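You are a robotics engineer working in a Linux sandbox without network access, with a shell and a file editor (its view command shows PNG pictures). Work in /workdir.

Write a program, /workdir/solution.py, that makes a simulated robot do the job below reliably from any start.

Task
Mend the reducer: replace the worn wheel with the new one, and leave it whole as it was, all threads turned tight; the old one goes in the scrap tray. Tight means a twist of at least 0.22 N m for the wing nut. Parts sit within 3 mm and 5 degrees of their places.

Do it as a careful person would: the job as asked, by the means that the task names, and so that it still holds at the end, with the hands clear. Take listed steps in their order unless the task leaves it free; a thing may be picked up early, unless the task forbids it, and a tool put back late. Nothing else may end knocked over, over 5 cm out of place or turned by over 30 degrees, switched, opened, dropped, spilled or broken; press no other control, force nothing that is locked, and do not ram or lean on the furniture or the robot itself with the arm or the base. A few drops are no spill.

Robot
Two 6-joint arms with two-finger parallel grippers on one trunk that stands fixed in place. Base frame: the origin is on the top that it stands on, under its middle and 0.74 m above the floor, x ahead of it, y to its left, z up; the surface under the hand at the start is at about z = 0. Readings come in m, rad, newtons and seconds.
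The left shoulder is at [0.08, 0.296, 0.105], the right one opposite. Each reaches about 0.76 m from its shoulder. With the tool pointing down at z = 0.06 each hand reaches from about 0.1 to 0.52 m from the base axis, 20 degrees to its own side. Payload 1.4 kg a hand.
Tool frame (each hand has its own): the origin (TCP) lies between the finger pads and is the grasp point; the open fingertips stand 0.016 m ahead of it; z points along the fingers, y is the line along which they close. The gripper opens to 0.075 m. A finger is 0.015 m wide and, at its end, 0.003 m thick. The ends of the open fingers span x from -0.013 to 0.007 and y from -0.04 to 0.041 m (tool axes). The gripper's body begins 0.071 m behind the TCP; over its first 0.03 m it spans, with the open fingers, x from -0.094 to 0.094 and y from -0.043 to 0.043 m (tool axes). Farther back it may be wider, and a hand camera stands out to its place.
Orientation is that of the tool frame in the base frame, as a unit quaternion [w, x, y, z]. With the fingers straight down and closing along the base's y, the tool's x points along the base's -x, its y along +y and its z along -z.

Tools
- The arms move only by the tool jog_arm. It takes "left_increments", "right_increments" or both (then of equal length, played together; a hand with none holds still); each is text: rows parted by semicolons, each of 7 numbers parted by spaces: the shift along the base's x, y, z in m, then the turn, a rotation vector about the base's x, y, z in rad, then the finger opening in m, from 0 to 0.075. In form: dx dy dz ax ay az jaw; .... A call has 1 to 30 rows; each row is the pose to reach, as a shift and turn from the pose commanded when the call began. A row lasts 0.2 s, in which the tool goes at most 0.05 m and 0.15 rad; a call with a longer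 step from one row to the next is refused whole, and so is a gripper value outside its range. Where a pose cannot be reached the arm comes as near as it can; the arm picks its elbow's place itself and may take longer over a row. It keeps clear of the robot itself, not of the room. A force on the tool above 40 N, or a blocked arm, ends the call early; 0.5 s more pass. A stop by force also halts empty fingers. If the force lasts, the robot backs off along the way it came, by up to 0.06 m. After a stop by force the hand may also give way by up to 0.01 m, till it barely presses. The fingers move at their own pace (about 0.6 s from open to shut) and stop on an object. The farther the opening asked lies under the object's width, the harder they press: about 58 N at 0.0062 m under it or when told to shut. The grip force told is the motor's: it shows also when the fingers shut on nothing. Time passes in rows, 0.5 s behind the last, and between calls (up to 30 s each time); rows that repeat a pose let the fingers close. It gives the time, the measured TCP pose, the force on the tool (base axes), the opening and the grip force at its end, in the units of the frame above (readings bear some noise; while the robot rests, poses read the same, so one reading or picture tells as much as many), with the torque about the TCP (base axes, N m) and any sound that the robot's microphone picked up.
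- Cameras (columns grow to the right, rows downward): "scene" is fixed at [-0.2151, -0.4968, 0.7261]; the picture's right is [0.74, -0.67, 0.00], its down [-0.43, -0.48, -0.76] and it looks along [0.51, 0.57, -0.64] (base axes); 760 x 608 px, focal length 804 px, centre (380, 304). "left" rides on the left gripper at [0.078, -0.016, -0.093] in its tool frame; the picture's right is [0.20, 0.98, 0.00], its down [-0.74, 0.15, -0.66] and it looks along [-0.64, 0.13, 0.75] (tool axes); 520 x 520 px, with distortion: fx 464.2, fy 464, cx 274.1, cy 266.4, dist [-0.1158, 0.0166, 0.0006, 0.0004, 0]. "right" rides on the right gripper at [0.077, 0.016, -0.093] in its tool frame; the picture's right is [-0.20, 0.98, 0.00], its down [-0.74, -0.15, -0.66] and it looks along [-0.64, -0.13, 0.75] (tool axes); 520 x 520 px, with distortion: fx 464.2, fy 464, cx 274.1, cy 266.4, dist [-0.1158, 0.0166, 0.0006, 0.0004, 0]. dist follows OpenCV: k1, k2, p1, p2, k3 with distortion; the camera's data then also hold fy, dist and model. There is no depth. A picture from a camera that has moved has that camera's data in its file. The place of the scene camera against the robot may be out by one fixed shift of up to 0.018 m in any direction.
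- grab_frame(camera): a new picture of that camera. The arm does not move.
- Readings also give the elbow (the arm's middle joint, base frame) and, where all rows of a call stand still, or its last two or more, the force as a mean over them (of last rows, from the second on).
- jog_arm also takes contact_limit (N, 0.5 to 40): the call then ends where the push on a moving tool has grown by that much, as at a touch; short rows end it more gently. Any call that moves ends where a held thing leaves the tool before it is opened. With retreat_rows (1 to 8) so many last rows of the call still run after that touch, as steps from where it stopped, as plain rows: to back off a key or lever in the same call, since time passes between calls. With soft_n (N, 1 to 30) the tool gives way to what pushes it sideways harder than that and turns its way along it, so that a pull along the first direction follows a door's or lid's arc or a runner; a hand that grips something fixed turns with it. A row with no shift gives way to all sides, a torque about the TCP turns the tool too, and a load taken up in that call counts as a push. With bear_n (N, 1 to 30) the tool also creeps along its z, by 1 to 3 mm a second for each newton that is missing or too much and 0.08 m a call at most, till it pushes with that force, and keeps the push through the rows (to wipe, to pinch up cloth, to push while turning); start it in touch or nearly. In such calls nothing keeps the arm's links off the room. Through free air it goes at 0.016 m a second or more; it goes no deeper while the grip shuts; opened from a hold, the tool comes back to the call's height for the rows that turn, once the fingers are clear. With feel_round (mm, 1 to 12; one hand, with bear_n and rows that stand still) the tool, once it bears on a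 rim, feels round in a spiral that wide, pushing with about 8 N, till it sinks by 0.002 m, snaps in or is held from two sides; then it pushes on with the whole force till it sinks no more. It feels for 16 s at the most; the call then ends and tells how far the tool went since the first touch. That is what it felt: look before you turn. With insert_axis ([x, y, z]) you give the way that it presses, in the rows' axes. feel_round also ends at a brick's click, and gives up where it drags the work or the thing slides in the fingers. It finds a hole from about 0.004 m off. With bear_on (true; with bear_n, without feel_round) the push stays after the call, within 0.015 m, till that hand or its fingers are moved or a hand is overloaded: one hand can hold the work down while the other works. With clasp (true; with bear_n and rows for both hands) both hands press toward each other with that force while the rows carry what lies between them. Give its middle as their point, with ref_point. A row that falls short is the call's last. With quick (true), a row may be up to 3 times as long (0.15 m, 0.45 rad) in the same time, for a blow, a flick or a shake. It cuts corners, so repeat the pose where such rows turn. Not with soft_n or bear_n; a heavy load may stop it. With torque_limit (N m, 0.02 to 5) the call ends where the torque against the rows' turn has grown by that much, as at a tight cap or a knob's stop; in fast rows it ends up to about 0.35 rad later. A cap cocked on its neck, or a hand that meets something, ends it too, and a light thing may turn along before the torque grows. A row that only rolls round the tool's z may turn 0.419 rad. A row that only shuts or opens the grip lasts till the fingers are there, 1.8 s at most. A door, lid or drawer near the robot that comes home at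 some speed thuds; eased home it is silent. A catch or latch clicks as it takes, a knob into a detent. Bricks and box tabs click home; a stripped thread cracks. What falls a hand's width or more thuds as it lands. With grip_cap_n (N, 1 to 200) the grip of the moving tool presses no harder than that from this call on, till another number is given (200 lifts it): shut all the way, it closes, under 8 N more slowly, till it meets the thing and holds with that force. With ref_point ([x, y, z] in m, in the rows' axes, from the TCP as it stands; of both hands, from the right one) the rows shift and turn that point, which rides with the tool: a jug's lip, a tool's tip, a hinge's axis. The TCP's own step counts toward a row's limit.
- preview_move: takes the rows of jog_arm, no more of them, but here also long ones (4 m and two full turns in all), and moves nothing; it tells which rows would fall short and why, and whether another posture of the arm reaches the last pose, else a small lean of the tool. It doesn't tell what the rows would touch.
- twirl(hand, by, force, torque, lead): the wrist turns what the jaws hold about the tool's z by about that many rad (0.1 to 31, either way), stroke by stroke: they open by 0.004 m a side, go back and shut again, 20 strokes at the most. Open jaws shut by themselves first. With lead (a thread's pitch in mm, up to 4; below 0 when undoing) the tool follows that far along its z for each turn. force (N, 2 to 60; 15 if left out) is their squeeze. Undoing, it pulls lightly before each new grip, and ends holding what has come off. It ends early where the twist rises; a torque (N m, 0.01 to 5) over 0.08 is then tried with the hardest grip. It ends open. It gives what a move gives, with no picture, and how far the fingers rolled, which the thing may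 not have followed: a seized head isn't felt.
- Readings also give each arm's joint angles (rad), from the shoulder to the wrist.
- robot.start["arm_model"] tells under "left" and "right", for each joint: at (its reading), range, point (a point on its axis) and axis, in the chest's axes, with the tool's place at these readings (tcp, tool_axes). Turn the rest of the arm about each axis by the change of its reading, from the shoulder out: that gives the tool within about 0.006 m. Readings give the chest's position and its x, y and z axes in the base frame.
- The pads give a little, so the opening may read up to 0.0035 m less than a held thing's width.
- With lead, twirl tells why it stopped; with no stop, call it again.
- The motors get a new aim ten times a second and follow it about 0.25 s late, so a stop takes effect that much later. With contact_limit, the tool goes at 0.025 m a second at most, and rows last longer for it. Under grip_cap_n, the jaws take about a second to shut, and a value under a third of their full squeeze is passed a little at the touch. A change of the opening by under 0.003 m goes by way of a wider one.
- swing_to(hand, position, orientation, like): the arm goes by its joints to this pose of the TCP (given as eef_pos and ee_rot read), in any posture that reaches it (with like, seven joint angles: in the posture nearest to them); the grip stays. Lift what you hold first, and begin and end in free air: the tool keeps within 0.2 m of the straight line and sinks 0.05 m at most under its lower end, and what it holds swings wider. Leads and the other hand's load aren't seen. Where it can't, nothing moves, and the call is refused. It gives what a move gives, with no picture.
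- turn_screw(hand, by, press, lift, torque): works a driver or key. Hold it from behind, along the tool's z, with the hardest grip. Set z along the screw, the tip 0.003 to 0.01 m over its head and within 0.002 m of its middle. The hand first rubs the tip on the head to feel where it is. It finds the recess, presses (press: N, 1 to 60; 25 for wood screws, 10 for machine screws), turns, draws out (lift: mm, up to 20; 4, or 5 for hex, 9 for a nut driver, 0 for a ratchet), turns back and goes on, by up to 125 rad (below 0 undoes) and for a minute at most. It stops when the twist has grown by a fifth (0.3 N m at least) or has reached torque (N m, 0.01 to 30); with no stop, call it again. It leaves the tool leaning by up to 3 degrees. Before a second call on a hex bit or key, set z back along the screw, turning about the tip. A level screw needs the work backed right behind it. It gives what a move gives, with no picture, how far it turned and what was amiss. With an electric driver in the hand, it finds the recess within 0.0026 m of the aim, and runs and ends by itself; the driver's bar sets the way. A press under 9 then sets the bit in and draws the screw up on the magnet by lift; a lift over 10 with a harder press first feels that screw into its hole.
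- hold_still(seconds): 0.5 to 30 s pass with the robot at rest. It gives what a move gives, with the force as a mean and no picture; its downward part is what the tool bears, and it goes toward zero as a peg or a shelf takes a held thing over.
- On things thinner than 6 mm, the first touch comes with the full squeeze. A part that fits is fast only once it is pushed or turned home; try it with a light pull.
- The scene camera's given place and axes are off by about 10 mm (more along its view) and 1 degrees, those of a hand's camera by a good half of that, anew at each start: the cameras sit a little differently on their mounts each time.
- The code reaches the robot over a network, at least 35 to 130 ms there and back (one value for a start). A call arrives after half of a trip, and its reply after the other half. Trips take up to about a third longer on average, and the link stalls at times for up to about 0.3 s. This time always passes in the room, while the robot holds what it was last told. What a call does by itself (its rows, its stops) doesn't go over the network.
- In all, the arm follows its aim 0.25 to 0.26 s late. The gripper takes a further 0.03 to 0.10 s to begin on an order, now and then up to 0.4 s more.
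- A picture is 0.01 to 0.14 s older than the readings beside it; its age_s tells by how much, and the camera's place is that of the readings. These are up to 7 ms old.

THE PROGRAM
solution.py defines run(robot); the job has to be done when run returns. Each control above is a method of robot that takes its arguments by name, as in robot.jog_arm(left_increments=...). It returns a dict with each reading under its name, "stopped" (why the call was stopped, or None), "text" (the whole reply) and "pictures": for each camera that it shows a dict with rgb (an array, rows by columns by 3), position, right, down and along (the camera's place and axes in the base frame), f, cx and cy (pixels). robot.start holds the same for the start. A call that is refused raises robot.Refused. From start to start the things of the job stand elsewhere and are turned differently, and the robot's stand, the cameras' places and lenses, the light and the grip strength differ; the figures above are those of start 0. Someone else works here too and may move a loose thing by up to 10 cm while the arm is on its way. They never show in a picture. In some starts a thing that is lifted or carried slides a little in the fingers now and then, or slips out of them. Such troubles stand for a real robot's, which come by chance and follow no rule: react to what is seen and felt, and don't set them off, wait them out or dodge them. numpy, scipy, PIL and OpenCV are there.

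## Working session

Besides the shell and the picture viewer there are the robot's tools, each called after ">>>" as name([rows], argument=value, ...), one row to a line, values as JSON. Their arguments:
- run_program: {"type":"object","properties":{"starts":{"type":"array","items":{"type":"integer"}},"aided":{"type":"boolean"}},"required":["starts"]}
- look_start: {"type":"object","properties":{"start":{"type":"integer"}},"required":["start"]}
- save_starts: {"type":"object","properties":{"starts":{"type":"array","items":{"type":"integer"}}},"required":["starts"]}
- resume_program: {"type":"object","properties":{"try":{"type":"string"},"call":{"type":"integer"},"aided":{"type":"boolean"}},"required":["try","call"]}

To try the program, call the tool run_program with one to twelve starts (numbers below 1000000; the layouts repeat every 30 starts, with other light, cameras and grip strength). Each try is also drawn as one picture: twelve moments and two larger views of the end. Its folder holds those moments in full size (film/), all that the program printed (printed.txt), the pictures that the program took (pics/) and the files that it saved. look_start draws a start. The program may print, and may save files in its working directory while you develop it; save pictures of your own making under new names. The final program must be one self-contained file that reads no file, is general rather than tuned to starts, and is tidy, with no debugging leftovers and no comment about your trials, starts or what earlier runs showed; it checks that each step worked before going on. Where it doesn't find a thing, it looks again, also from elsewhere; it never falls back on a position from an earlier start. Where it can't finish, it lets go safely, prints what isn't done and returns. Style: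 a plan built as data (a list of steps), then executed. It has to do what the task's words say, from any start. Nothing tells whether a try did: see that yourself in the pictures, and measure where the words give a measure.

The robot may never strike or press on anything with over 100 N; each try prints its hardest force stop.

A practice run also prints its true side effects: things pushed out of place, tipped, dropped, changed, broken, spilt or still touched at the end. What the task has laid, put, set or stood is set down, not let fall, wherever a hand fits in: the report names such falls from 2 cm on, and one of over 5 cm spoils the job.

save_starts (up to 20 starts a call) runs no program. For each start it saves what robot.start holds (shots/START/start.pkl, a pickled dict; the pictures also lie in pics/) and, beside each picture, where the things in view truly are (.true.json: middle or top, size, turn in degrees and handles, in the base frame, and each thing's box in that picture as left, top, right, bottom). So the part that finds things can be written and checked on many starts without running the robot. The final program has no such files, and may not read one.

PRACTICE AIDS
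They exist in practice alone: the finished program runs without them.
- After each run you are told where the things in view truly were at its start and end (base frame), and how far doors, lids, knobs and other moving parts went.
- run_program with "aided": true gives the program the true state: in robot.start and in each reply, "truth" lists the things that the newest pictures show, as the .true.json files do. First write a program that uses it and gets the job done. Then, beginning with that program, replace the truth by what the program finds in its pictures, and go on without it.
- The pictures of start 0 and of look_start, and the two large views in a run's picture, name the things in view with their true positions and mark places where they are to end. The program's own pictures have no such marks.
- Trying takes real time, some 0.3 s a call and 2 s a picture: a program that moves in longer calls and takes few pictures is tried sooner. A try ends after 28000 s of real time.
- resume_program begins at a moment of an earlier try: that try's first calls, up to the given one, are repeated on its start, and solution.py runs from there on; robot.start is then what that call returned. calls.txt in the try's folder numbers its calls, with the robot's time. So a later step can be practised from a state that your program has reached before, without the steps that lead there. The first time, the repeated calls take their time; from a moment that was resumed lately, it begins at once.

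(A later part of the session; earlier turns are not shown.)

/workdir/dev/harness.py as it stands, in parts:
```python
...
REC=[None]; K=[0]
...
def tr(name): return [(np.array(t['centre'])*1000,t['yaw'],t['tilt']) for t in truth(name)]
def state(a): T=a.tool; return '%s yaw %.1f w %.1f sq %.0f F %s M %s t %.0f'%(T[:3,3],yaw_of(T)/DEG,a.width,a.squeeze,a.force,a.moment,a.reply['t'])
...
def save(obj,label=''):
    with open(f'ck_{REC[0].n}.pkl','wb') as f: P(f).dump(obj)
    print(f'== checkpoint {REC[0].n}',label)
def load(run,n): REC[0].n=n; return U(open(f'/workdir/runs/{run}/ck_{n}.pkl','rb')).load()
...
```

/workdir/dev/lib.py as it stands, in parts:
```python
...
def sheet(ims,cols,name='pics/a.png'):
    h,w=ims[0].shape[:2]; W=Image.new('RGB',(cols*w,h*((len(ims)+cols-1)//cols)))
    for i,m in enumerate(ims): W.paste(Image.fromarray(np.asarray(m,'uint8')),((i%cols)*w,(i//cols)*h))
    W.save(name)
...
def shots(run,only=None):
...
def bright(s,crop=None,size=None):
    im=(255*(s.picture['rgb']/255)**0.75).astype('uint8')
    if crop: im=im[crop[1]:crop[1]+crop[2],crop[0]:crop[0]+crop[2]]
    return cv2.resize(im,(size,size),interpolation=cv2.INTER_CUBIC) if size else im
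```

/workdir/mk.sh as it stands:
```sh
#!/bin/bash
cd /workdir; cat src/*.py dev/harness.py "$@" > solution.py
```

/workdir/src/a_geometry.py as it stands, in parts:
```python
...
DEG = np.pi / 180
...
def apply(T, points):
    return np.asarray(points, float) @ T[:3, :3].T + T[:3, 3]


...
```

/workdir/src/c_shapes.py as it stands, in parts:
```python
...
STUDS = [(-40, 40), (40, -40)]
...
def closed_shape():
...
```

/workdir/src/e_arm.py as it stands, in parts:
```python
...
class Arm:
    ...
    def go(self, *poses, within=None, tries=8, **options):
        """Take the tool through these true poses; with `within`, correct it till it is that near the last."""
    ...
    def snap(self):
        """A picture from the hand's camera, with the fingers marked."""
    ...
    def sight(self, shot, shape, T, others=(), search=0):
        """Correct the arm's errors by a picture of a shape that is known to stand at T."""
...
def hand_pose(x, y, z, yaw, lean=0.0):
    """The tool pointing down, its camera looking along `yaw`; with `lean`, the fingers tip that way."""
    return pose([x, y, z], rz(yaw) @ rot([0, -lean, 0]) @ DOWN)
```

>>> resume_program(try="012_start15", call=89, aided=true)

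```text
start 15: the program ran to its end; ended at 253 s after 46 calls; force stops 0; side effects: none; picture: runs/013_start15/film.png
truly, at the start (base frame, m): keyed shaft middle [0.22, 0.15, 0.047], turned -180.0 degrees; new wheel middle [0.344, 0.152, 0.016], turned 9.0 degrees; side cover middle [0.22, 0.15, 0.061], turned -90.0 degrees; wing nut middle [0.18, 0.19, 0.069], turned -90.0 degrees; wing nut middle [0.26, 0.11, 0.069], turned -90.0 degrees; scrap tray top [0.174, -0.099, 0.004], turned 100.0 degrees; leaflet middle [0.539, 0.143, 0.133], turned -88.0 degrees; reducer housing middle [0.227, 0.14, 0.036], turned -90.0 degrees; scrap tray middle [0.174, -0.099, 0.018], turned 100.0 degrees
truly, at the end (base frame, m): keyed shaft middle [0.22, 0.15, 0.047], turned -180.0 degrees; new wheel middle [0.344, 0.152, 0.016], turned 9.0 degrees; side cover middle [0.22, 0.15, 0.061], turned -90.0 degrees; wing nut middle [0.191, 0.255, 0.011], turned -3.0 degrees; wing nut middle [0.26, 0.11, 0.075], turned -152.0 degrees; scrap tray top [0.174, -0.099, 0.004], turned 100.0 degrees; reducer housing middle [0.227, 0.141, 0.036], turned -90.0 degrees; scrap tray middle [0.174, -0.099, 0.018], turned 100.0 degrees; leaflet middle [0.539, 0.143, 0.133], turned -88.0 degrees
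[180.35 190.17  81.82] yaw 54.0 w 12.7 sq 56 F [-0.9  0.  -0.2] M [ 0.03 -0.04  0.03] t 161
[96] sight score 0.87 n 153 [-0.32  0.11 -0.14  0.04 -0.03 -0.01]
[179.76 189.    85.88] yaw 54.0 w 12.7 sq 55 F [-2.4  2.3 -2.6] M [-0.1  -0.03 -0.07] t 162 (array([180., 189.,  79.]), 54.0, 0)
[98] sight score 0.88 n 156 [ 0.5   0.32  0.13 -0.03 -0.09  0.14]
[178.74 189.58  91.75] yaw 54.0 w 12.7 sq 55 F [ 0.6 -0.3 -2.6] M [ 0.   -0.02  0.02] t 163 (array([179., 190.,  85.]), 54.0, 0)
[100] sight score 0.89 n 160 [ 0.05 -0.17  0.06  0.03 -0.11 -0.05]
[179.97 190.02 105.41] yaw 53.9 w 12.7 sq 55 F [ 0.   0.1 -1.9] M [ 0.01 -0.02  0.01] t 164 (array([180., 190.,  99.]), 54.0, 0)
== checkpoint 100 
[189.33 255.12  38.79] yaw 0.3 w 12.7 sq 55 F [ 0.5  0.3 -1.3] M [-0.01 -0.01  0.  ] t 169 [(array([190., 255.,  31.]), 1.0, 0), (array([260., 110.,  69.]), -90.0, 0)]
  [105] jog_arm: stopped in row 4 (left hand): the force on the tool changed by as much as was asked; the commanded pose now lies on the row's line, as far along as the tool got
[190.7  254.76  35.29] yaw 0.5 w 12.7 sq 55 F [ 0.4  0.8 -0.4] M [-0.03 -0.02 -0.03] t 170 [(array([191., 255.,  28.]), 1.0, 0), (array([260., 110.,  69.]), -90.0, 0)]
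[189.78 255.2   35.7 ] yaw 0.3 w 43.7 sq 0 F [-1.   0.  -0.6] M [0.   0.   0.04] t 171 [(array([191., 255.,  11.]), -3.0, 0), (array([260., 110.,  69.]), -90.0, 0)]
== checkpoint 112 
[114] sight score 0.92 n 128 [-0.68 -0.19  0.33 -0.08  0.11  0.12]
[117] sight score 0.88 n 117 [ 0.64  0.72  0.4  -0.1   0.05  0.17]
[258.66 108.94  74.16] yaw -90.3 w 43.7 sq 0 F [-0.8  0.1 -0.5] M [ 0.02 -0.01  0.  ] t 179 [ 0.88  0.12  1.88  1.08  1.52 -0.72]
== checkpoint 117 
9 80.4 [260.88 110.42  79.5 ] yaw 45.9 w 43.7 sq 0 F [ 3.3 -1.6  1.5] M [ 0.01  0.04 -0.06] t 237 [(array([191., 255.,  11.]), -3.0, 0), (array([260., 110.,  74.]), 28.0, 0)]
10 80.5 [260.71 111.64  79.82] yaw 46.0 w 43.7 sq 0 F [ 3.  -2.2  1. ] M [ 0.05  0.02 -0.03] t 242 [(array([191., 255.,  11.]), -3.0, 0), (array([260., 110.,  75.]), -152.0, 0)]
11 80.5 [260.3  110.14  80.28] yaw 46.1 w 43.7 sq 0 F [ 1.7 -3.2  0.6] M [ 0.04  0.   -0.01] t 247 [(array([191., 255.,  11.]), -3.0, 0), (array([260., 110.,  75.]), 28.0, 0)]
12 80.5 [260.65 111.08  80.44] yaw 46.1 w 43.7 sq 0 F [ 1.1 -3.2  0.7] M [ 0.02 -0.04 -0.02] t 253 [(array([191., 255.,  11.]), -3.0, 0), (array([260., 110.,  75.]), -152.0, 0)]
== checkpoint 135
```

```bash
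cd /workdir && python3 - <<'E'
exec(open('dev/lib.py').read())
S=shots('013_start15'); print(list(S))
sheet([bright(S[n],(130,150,300),500) for n in (92,94,98,100,110,114)],3)
E
```

```text
[92, 94, 96, 98, 100, 104, 106, 108, 110, 112, 114, 117, 129, 131, 133, 135]
```

View /workdir/pics/a.png

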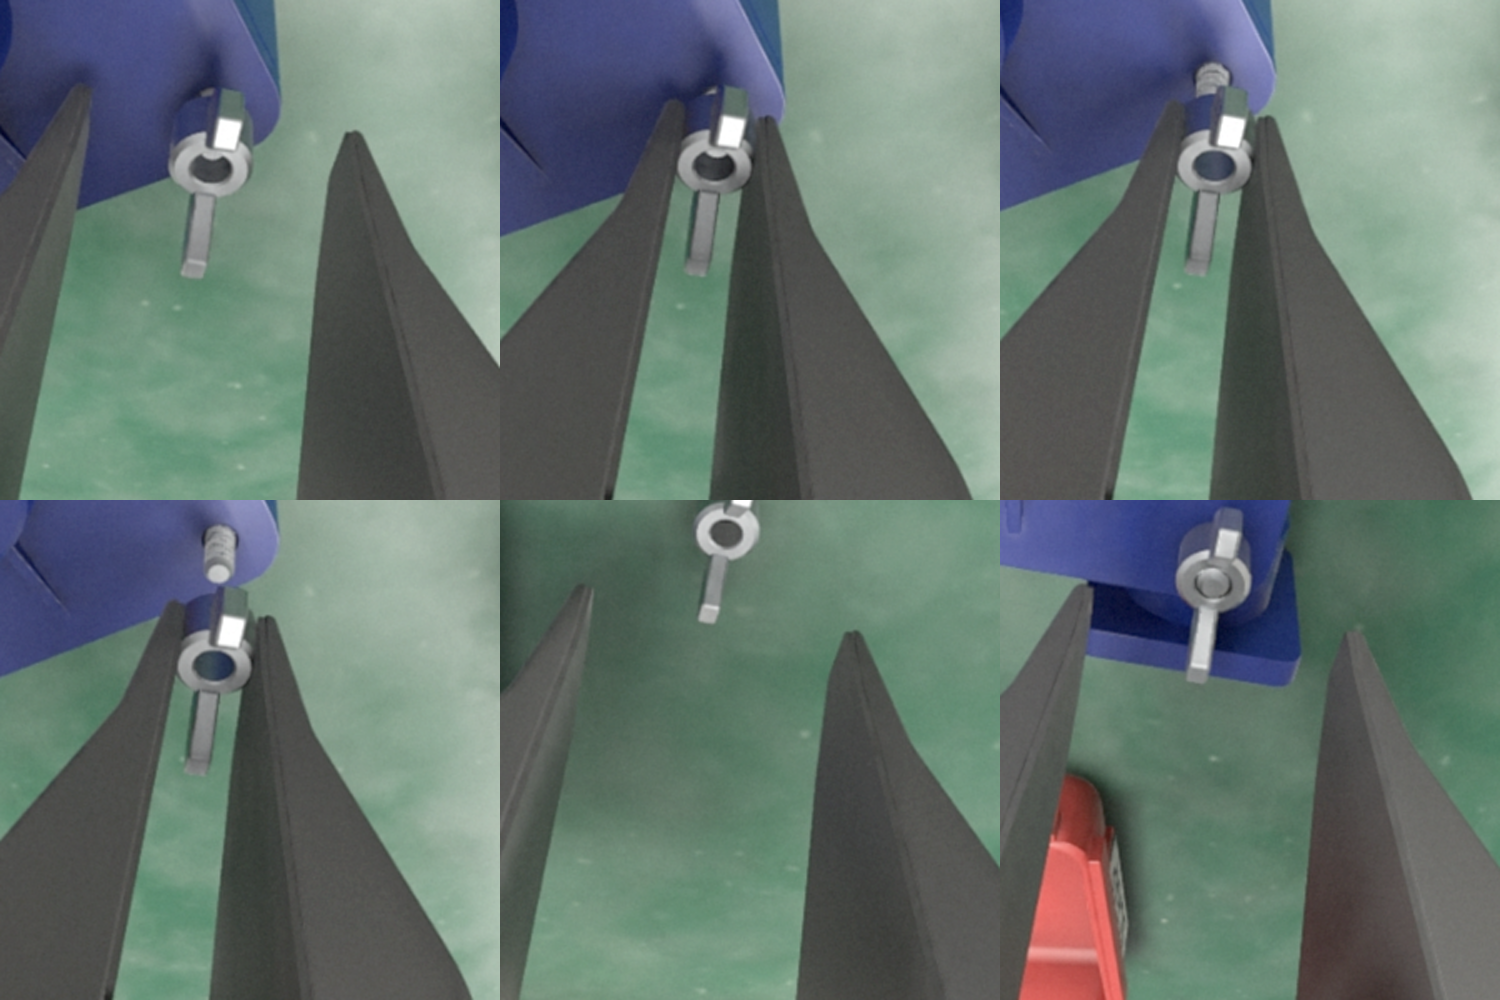

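```bash
cd /workdir && cat > dev/e2.py <<'E'
def main(robot):
    a,H=load('013_start15',135); CL=closed_shape(); c=H[:3,3]
    x,y=apply(H,[*STUDS[1],0])[:2]
    w=28*DEG
    a.go(hand_pose(x,y,81,w),within=0.6)
    a.go(7.,hand_pose(x,y,92,w),pace=5); a.go(hand_pose(x,y,125,w),hand_pose(200,200,125,0),hand_pose(190,310,110,0),hand_pose(190,310,30,0),within=1); a.snap(); print(state(a),tr('wing nut'))
    a.go(hand_pose(190,310,15,0),pace=5,free=False); a.snap(); print(state(a),tr('wing nut'))
    a.go(60.,hand_pose(190,310,50,0)); a.snap(); print(tr('wing nut'))
    w=-45*DEG
    a.go(hand_pose(190,310,120,0),hand_pose(c[0],c[1],120,w),within=1); a.sight(a.snap(),CL,H)
    a.go(hand_pose(c[0],c[1],76,w),within=.6); a.sight(a.snap(),CL,H)
    save((a,H))
    a.go(0.); print(state(a)); a.sight(a.snap(),CL,H)
    for z in (80,86,95,110,130):
        a.go(hand_pose(c[0],c[1],z,w),pace=4); a.snap(); print(state(a),tr('side cover'),tr('keyed shaft'))
    save((a,H))
    a.go(hand_pose(300,290,130,w),hand_pose(300,290,45,w),within=1); a.snap(); print(state(a),tr('side cover'))
    a.go(hand_pose(300,290,25,w),pace=4,free=False); a.snap(); print(state(a),tr('side cover'))
    a.go(75.,hand_pose(300,290,70,w)); a.snap(); print(state(a),tr('side cover'))
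    a.go(hand_pose(300,290,130,w)); a.snap()
    for dx,dy,z,yaw in [(-30,30,140,-0.6),(-20,-30,120,0.9),(-70,0,110,0),(0,70,115,-1.57),(40,30,125,-2.3),(30,0,110,0),(0,-30,110,-1.57),(0,30,110,1.2),(0,0,110,0)]:
        a.go(hand_pose(c[0]+dx,c[1]+dy,z,yaw)); a.snap()
    for t in REC[0].truth: print(t)
    save((a,H))
E
./mk.sh dev/e2.py
```

```text
(no output)
```

>>> resume_program(try="013_start15", call=135, aided=true)

```text
start 15: the program ran to its end; ended at 325 s after 68 calls; force stops 0; side effects: none; picture: runs/014_start15/film.png
truly, at the start (base frame, m): keyed shaft middle [0.22, 0.15, 0.047], turned -180.0 degrees; new wheel middle [0.344, 0.152, 0.016], turned 9.0 degrees; side cover middle [0.22, 0.15, 0.061], turned -90.0 degrees; wing nut middle [0.18, 0.19, 0.069], turned -90.0 degrees; wing nut middle [0.26, 0.11, 0.069], turned -90.0 degrees; scrap tray top [0.174, -0.099, 0.004], turned 100.0 degrees; leaflet middle [0.539, 0.143, 0.133], turned -88.0 degrees; reducer housing middle [0.227, 0.14, 0.036], turned -90.0 degrees; scrap tray middle [0.174, -0.099, 0.018], turned 100.0 degrees
truly, at the end (base frame, m): keyed shaft middle [0.22, 0.15, 0.047], turned -180.0 degrees; new wheel middle [0.344, 0.152, 0.016], turned 9.0 degrees; steel spacer middle [0.22, 0.15, 0.056], turned -90.0 degrees; side cover middle [0.302, 0.289, 0.013], turned -90.0 degrees; wing nut middle [0.191, 0.255, 0.011], turned -3.0 degrees; wing nut middle [0.191, 0.31, 0.011], turned 180.0 degrees; worn wheel middle [0.22, 0.15, 0.034], turned -180.0 degrees; scrap tray top [0.174, -0.099, 0.004], turned 100.0 degrees; reducer housing middle [0.227, 0.141, 0.036], turned -90.0 degrees; scrap tray middle [0.174, -0.099, 0.018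], turned 100.0 degrees; leaflet middle [0.539, 0.143, 0.133], turned -88.0 degrees
 70.]), -90.0, 0)] [(array([220., 150.,  47.]), -180.0, 0)]
[219.82 150.14  93.64] yaw -45.4 w 37.2 sq 55 F [ 0.1  0.8 -4.2] M [-0.03 -0.02  0.03] t 282 [(array([220., 150.,  79.]), -90.0, 0)] [(array([220., 150.,  47.]), -180.0, 0)]
[219.33 150.34 108.38] yaw -45.1 w 37.2 sq 55 F [-1.3  1.  -5. ] M [-0.03 -0.05  0.01] t 283 [(array([219., 150.,  94.]), -90.0, 0)] [(array([220., 150.,  47.]), -180.0, 0)]
[219.75 150.11 128.38] yaw -45.0 w 37.2 sq 55 F [-1.   0.2 -2.3] M [ 0.   -0.01  0.  ] t 285 [(array([219., 150., 113.]), -90.0, 0)] [(array([220., 150.,  47.]), -180.0, 0)]
== checkpoint 172 
[298.93 290.65  43.82] yaw -45.0 w 37.2 sq 55 F [-0.6 -0.2 -4.5] M [-0.01 -0.03  0.01] t 292 [(array([299., 290.,  28.]), -90.0, 1)]
[301.6  288.98  28.05] yaw -44.9 w 37.2 sq 55 F [ 1.8 -1.   4.6] M [0.11 0.14 0.01] t 294 [(array([302., 289.,  13.]), -90.0, 0)]
[300.07 289.95  73.2 ] yaw -45.2 w 74.9 sq 0 F [-1.8  1.  -1.9] M [ 0.02 -0.04  0.03] t 296 [(array([302., 289.,  13.]), -90.0, 0)]
{'name': 'keyed shaft', 'centre': [0.22, 0.15, 0.047], 'size': [0.022, 0.022, 0.086], 'yaw': -180.0, 'tilt': 0, 'foot_top_z': [0.004, 0.09]}
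{'name': 'new wheel', 'centre': [0.344, 0.152, 0.016], 'size': [0.062, 0.062, 0.032], 'yaw': 9.0, 'tilt': 0, 'foot_top_z': [0.0, 0.032]}
{'name': 'steel spacer', 'centre': [0.22, 0.15, 0.056], 'size': [0.022, 0.022, 0.012], 'yaw': -90.0, 'tilt': 0, 'foot_top_z': [0.05, 0.062]}
{'name': 'side cover', 'centre': [0.302, 0.289, 0.013], 'size': [0.104, 0.104, 0.026], 'yaw': -90.0, 'tilt': 0, 'foot_top_z': [0.0, 0.026]}
{'name': 'wing nut', 'centre': [0.191, 0.255, 0.011], 'size': [0.036, 0.014, 0.022], 'yaw': -3.0, 'tilt': 0, 'foot_top_z': [0.0, 0.022]}
{'name': 'wing nut', 'centre': [0.191, 0.31, 0.011], 'size': [0.036, 0.014, 0.022], 'yaw': 180.0, 'tilt': 0, 'foot_top_z': [0.0, 0.022]}
{'name': 'worn wheel', 'centre': [0.22, 0.15, 0.034], 'size': [0.062, 0.062, 0.032], 'yaw': -180.0, 'tilt': 0, 'foot_top_z': [0.018, 0.05]}
{'name': 'scrap tray', 'top': [0.174, -0.099, 0.004], 'size': [0.114, 0.144], 'yaw': 100.0}
{'name': 'reducer housing', 'centre': [0.227, 0.141, 0.036], 'size': [0.133, 0.118, 0.071], 'yaw': -90.0, 'tilt': 0, 'foot_top_z': [0.0, 0.071]}
{'name': 'scrap tray', 'centre': [0.174, -0.099, 0.018], 'size': [0.13, 0.16, 0.035], 'yaw': 100.0, 'tilt': 0, 'foot_top_z': [0.0, 0.035]}
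{'name': 'leaflet', 'centre': [0.539, 0.143, 0.133], 'size': [0.42, 0.193, 0.265], 'yaw': -88.0, 'tilt': 0, 'foot_top_z': [0.0, 0.265]}
== checkpoint 203
```

```bash
cd /workdir && head -12 runs/014_start15/printed.txt | cut -c1-200; python3 - <<'E'
exec(open('dev/lib.py').read())
S=shots('014_start15'); print(list(S))
sheet([bright(S[n]) for n in (162,168,170,172,183,185)],3)
sheet([bright(S[n]) for n in (187,189,193,197,199,203)],3,'pics/b.png')
E
```

```text
  [139] jog_arm: left hand out of reach, approached as far as the arm can: row 10 (row 10: the arm would meet the robot's body; short by 0.005 m and 0.0 rad)
  [140] jog_arm: left hand out of reach, approached as far as the arm can: row 1 (row 1: the arm would meet the robot's body; short by 0.031 m and 0.017 rad)
  [141] jog_arm: left hand out of reach, approached as far as the arm can: row 1 (row 1: the arm would meet the robot's body; short by 0.03 m and 0.017 rad)
  [142] jog_arm: left hand out of reach, approached as far as the arm can: row 1 (row 1: the arm would meet the robot's body; short by 0.033 m and 0.017 rad)
  [143] jog_arm: left hand out of reach, approached as far as the arm can: row 1 (row 1: the arm would meet the robot's body; short by 0.029 m and 0.017 rad)
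  [144] jog_arm: left hand out of reach, approached as far as the arm can: row 1 (row 1: the arm would meet the robot's body; short by 0.031 m and 0.017 rad)
  [145] jog_arm: left hand out of reach, approached as far as the arm can: row 1 (row 1: the arm would meet the robot's body; short by 0.031 m and 0.017 rad)
  [146] jog_arm: left hand out of reach, approached as far as the arm can: row 1 (row 1: the arm would meet the robot's body; short by 0.029 m and 0.017 rad)
  [147] jog_arm: left hand out of reach, approached as far as the arm can: row 1 (row 1: the arm would meet the robot's body; short by 0.029 m and 0.017 rad)
[190.89 310.26  86.89] yaw -0.1 w 12.7 sq 55 F [ 0.9 -0.4  1.7] M [-0.02  0.04  0.  ] t 266 [(array([191., 255.,  11.]), -3.0, 0), (array([190., 310.,  81.]), 180.0, 0)]
  [149] jog_arm: left hand out of reach, approached as far as the arm can: row 1 (row 1: the arm would meet the robot's body; short by 0.005 m and 0.0 rad)
[190.78 310.37  86.79] yaw -0.0 w 12.7 sq 55 F [0.3 0.1 0.7] M [-0.04  0.05 -0.01] t 267 [(array([191., 255.,  11.]), -3.0, 0), (array([190., 310.,  81.]), 180.0, 0)]
[148, 150, 152, 156, 160, 162, 164, 166, 168, 170, 172, 179, 181, 183, 185, 187, 189, 191, 193, 195, 197, 199, 201, 203]
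```

View /workdir/pics/a.png

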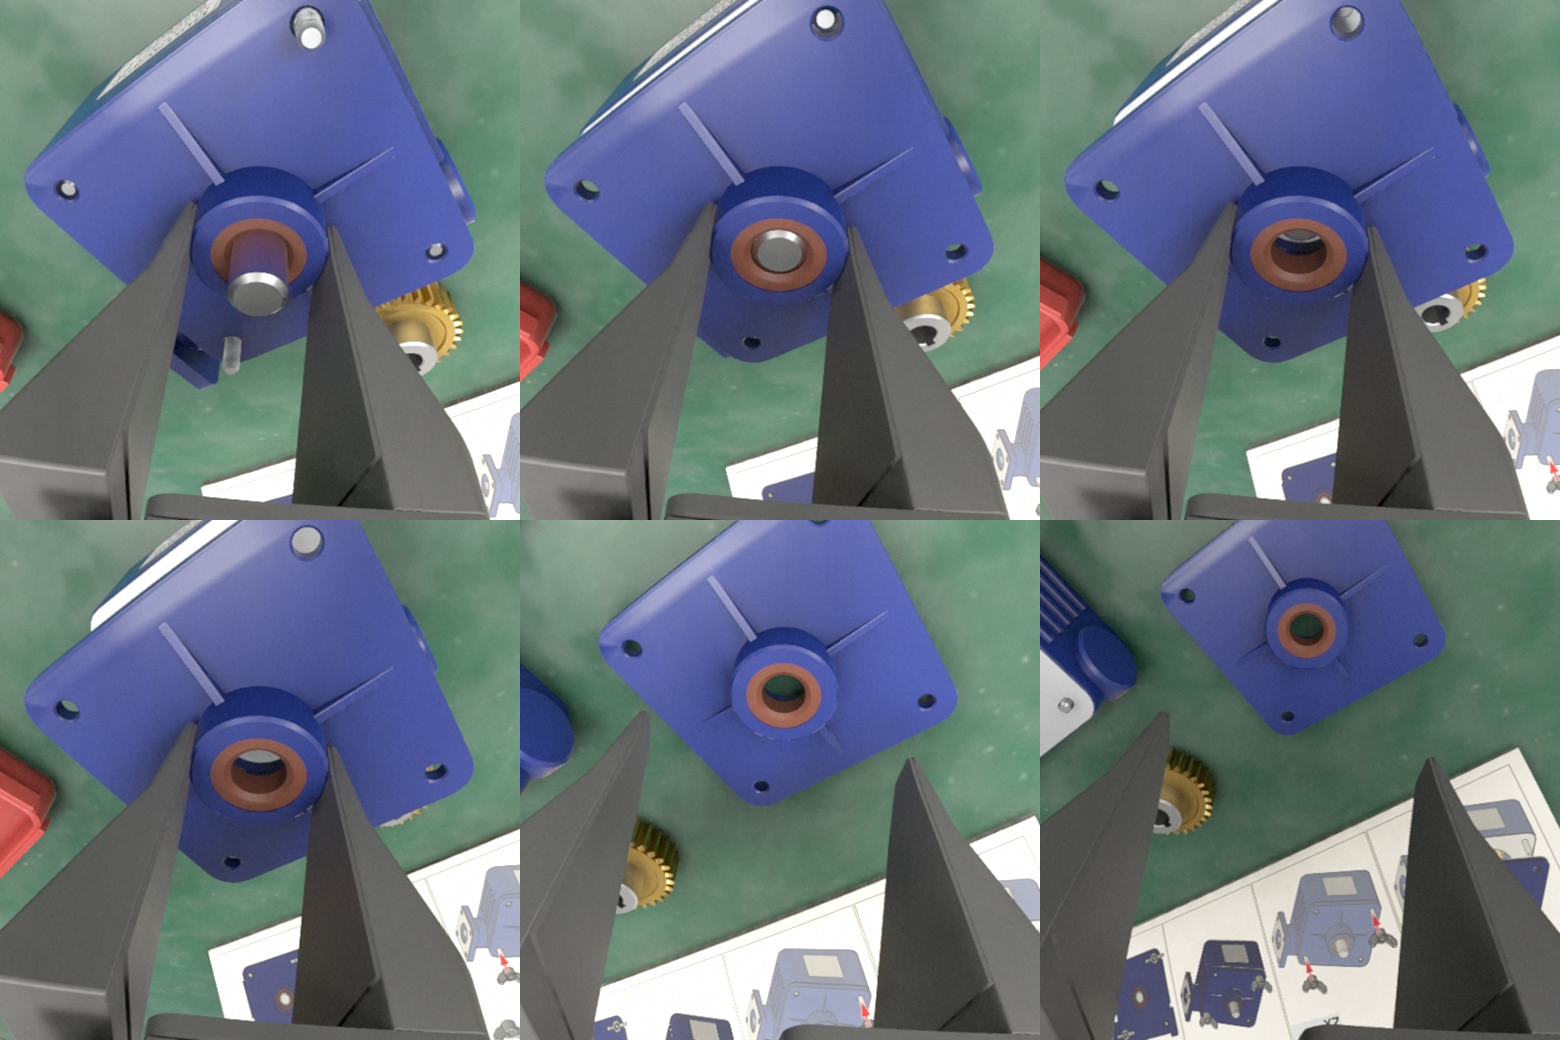

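View /workdir/pics/b.png

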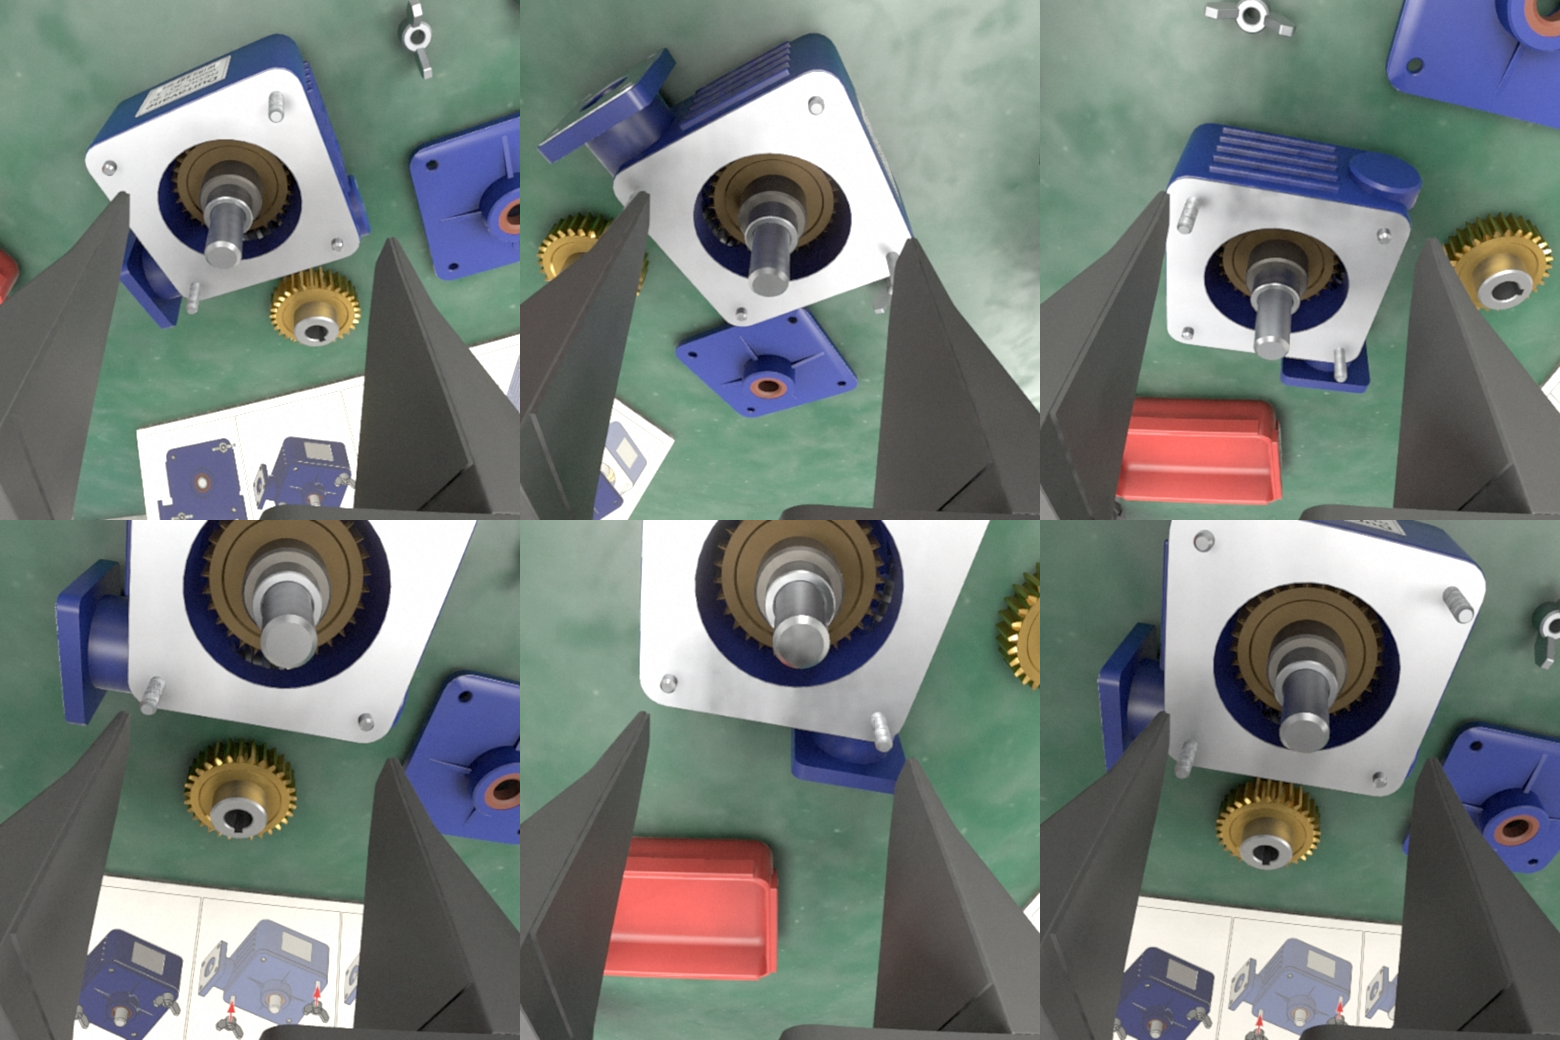

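```bash
cd /workdir && cat > dev/e2.py <<'E'
def main(robot):
    a,H=load('014_start15',203); c=H[:3,3]; x,y=c[:2]
    w=-45*DEG
    a.go(36.,hand_pose(x,y,110,w),within=1); a.go(hand_pose(x,y,67,w),within=.6); a.snap()
    a.go(17.); print(state(a)); a.snap()
    a.go(hand_pose(x,y,118,w),pace=6); a.snap(); print(state(a),tr('steel spacer'),tr('keyed shaft'))
    a.go(hand_pose(115,110,118,-1.3),hand_pose(115,110,30,-1.3),within=1); a.snap()
    a.go(hand_pose(115,110,15,-1.3),pace=4,free=False); a.snap(); print(state(a),tr('steel spacer'))
    a.go(45.,hand_pose(115,110,50,-1.3)); a.snap(); a.go(hand_pose(115,110,115,-1.3)); a.snap()
    a.go(38.,hand_pose(x,y,115,w),within=1); a.snap(); a.go(hand_pose(x,y,75,w),within=.6); a.snap(); a.go(hand_pose(x,y,54.5,w),within=.6); a.snap()
    save((a,H))
    a.go(0.); print(state(a)); a.snap()
    for z in (60,70,85,110,138):
        a.go(hand_pose(x,y,z,w),pace=4); a.snap(); print(state(a),tr('worn wheel'),tr('keyed shaft'))
    save((a,H))
    a.go(hand_pose(200,20,130,-.3),hand_pose(174,-99,95,0),within=1.5); a.snap(); print(state(a),tr('worn wheel'))
    a.go(hand_pose(174,-99,55,0)); a.snap(); a.go(hand_pose(174,-99,38,0),pace=4,free=False); print(state(a))
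    a.go(60.,hand_pose(174,-99,95,0)); a.snap(); print(tr('worn wheel'))
    a.go(75.,hand_pose(174,-30,130,-1.2)); a.snap()
    for dx,dy,z,yaw in [(-20,-30,120,0.9),(-30,30,140,-0.6),(-40,0,110,0),(0,40,110,-1.57),(30,20,115,-2.4),(0,0,110,-.78),(0,0,75,0)]:
        a.go(hand_pose(x+dx,y+dy,z,yaw)); a.snap()
    a.go(hand_pose(x,y,120,0))
    for dx,dy,z,yaw in [(0,0,120,0),(0,0,70,0),(10,0,55,0.6),(0,0,55,-1),(0,10,55,-2)]:
        a.go(hand_pose(344+dx,152+dy,z,yaw)); a.snap()
    save((a,H))
E
./mk.sh dev/e2.py
```

```text
(no output)
```

>>> resume_program(try="014_start15", call=203, aided=true)

```text
start 15: the program ran to its end; ended at 410 s after 86 calls; force stops 0; side effects: none; picture: runs/015_start15/film.png
truly, at the start (base frame, m): keyed shaft middle [0.22, 0.15, 0.047], turned -180.0 degrees; new wheel middle [0.344, 0.152, 0.016], turned 9.0 degrees; side cover middle [0.22, 0.15, 0.061], turned -90.0 degrees; wing nut middle [0.18, 0.19, 0.069], turned -90.0 degrees; wing nut middle [0.26, 0.11, 0.069], turned -90.0 degrees; scrap tray top [0.174, -0.099, 0.004], turned 100.0 degrees; leaflet middle [0.539, 0.143, 0.133], turned -88.0 degrees; reducer housing middle [0.227, 0.14, 0.036], turned -90.0 degrees; scrap tray middle [0.174, -0.099, 0.018], turned 100.0 degrees
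truly, at the end (base frame, m): keyed shaft middle [0.22, 0.15, 0.047], turned -180.0 degrees; new wheel middle [0.344, 0.152, 0.016], turned 9.0 degrees; steel spacer middle [0.117, 0.112, 0.006], turned -119.0 degrees; side cover middle [0.302, 0.289, 0.013], turned -90.0 degrees; wing nut middle [0.191, 0.255, 0.011], turned -3.0 degrees; wing nut middle [0.191, 0.31, 0.011], turned 180.0 degrees; worn wheel middle [0.173, -0.097, 0.02], turned -135.0 degrees; scrap tray top [0.174, -0.099, 0.004], turned 100.0 degrees; reducer housing middle [0.227, 0.141, 0.036], turned -90.0 degrees; leaflet middle [0.539, 0.143, 0.133], turned -88.0 degrees; scrap tray middle [0.174, -0.099, 0.018], turned 100.0 degrees
[219.78 149.9   66.92] yaw -45.4 w 20.9 sq 33 F [ 2.3 -0.8 -0.2] M [0.03 0.03 0.  ] t 334
[219.23 150.96 115.88] yaw -45.0 w 20.9 sq 32 F [-0.6  0.4 -2. ] M [-0.05 -0.02 -0.04] t 336 [(array([219., 151., 105.]), -90.0, 0)] [(array([220., 150.,  47.]), -180.0, 0)]
[116.57 110.93  16.44] yaw -74.5 w 20.9 sq 32 F [-1.4  0.3  3.4] M [ 0.07 -0.03  0.08] t 343 [(array([117., 112.,   6.]), -119.0, 0)]
== checkpoint 241 
[220.36 149.67  55.  ] yaw -44.8 w 29.3 sq 55 F [ 1.3 -0.3  0. ] M [0.   0.04 0.  ] t 359
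[219.53 150.67  55.75] yaw -45.0 w 29.3 sq 55 F [-0.7  1.4 -4.5] M [-0.03 -0.06  0.01] t 360 [(array([220., 150.,  34.]), 180.0, 0)] [(array([220., 150.,  47.]), -180.0, 0)]
[219.87 150.16  65.41] yaw -45.0 w 29.3 sq 55 F [-0.7  0.4 -5.3] M [-0.07 -0.05 -0.01] t 361 [(array([220., 150.,  44.]), 180.0, 0)] [(array([220., 150.,  47.]), -180.0, 0)]
[220.02 149.98  81.43] yaw -45.2 w 29.3 sq 55 F [-0.4  0.4 -6.3] M [-0.1  -0.02 -0.03] t 363 [(array([220., 150.,  60.]), 180.0, 1)] [(array([220., 150.,  47.]), -180.0, 0)]
[220.25 150.18 106.44] yaw -44.7 w 29.3 sq 55 F [-2.4  0.9 -7.5] M [-0.05 -0.06 -0.02] t 365 [(array([220., 150.,  85.]), -180.0, 0)] [(array([220., 150.,  47.]), -180.0, 0)]
[220.39 150.96 135.62] yaw -45.1 w 29.3 sq 55 F [-0.4  0.2 -6.5] M [-0.07 -0.03  0.01] t 367 [(array([220., 150., 114.]), 180.0, 0)] [(array([220., 150.,  47.]), -180.0, 0)]
== checkpoint 253 
[174.37 -98.43  92.24] yaw -0.2 w 29.3 sq 55 F [ 2.  -6.  -3.5] M [ 0.02  0.07 -0.07] t 372 [(array([174., -98.,  69.]), -135.0, 1)]
[173.95 -98.22  42.73] yaw -0.1 w 29.3 sq 55 F [ 1.6 -5.1  2.1] M [-0.04  0.02  0.01] t 375
[(array([173., -97.,  20.]), -135.0, 0)]
== checkpoint 289
```

```bash
cd /workdir && python3 - <<'E'
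exec(open('dev/lib.py').read())
S=shots('015_start15'); K=list(S); print(K)
sheet([bright(S[K[i]]) for i in (2,5,7,9,15,19)],3)
sheet([bright(S[K[i]]) for i in (20,22,25,26,28,30)],3,'pics/b.png')
E
```

```text
[211, 213, 215, 220, 222, 224, 226, 230, 236, 241, 243, 245, 247, 249, 251, 253, 257, 259, 262, 264, 266, 268, 270, 272, 274, 276, 278, 281, 283, 285, 287, 289]
```

View /workdir/pics/a.png

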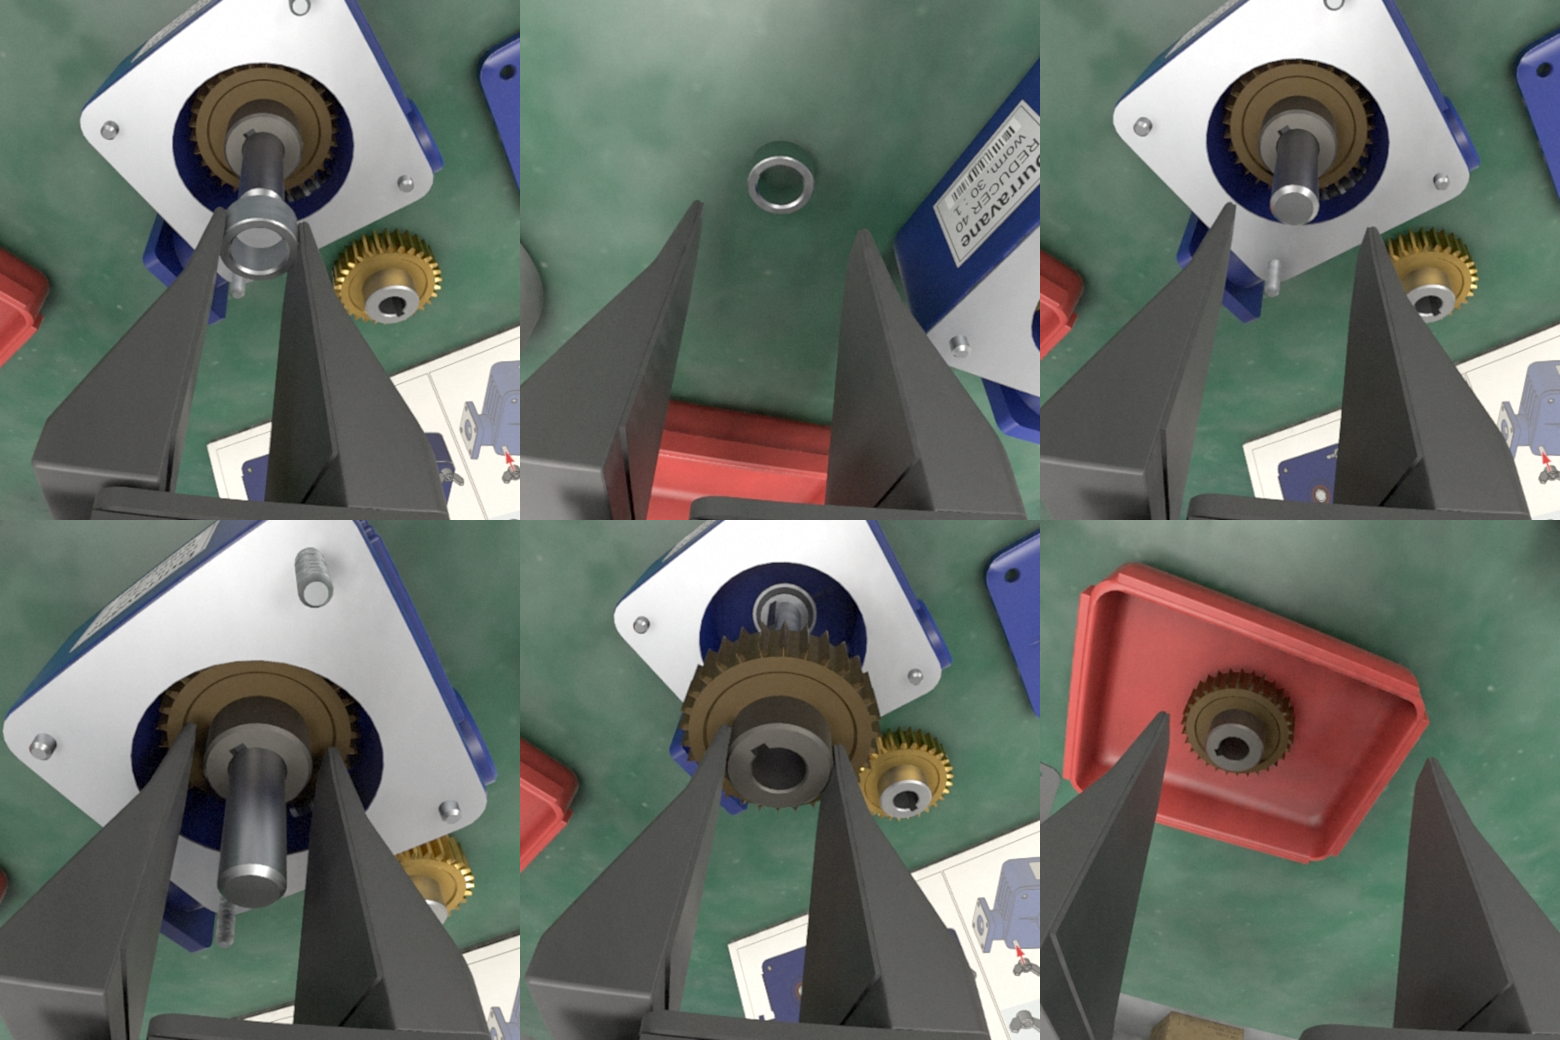

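View /workdir/pics/b.png

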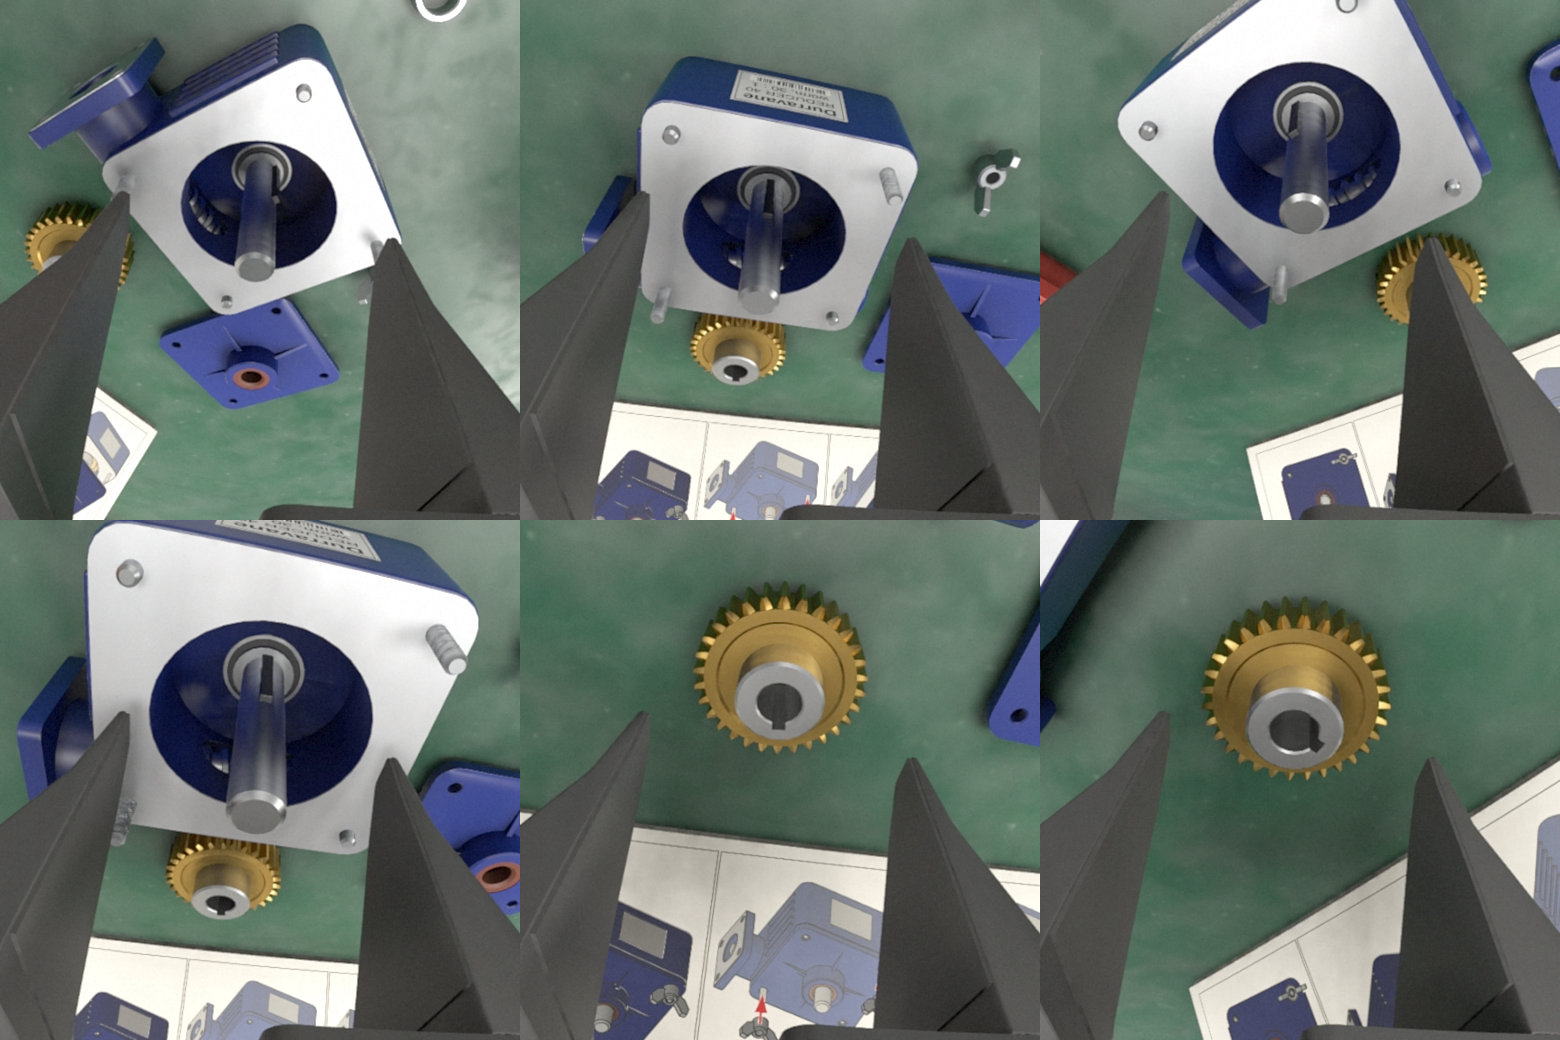

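```bash
cd /workdir && python3 - <<'E'
exec(open('dev/lib.py').read())
S=shots('015_start15'); S2=shots('014_start15',[162,170])
sheet([bright(S[287],(150,65,210),520),bright(S[215],(200,170,120),520),bright(S[224],(200,120,120),520),bright(S[278],(150,105,220),520),bright(S2[162],(230,0,160),520),bright(S2[162],(20,130,120),520)],3)
E
```

```text
(no output)
```

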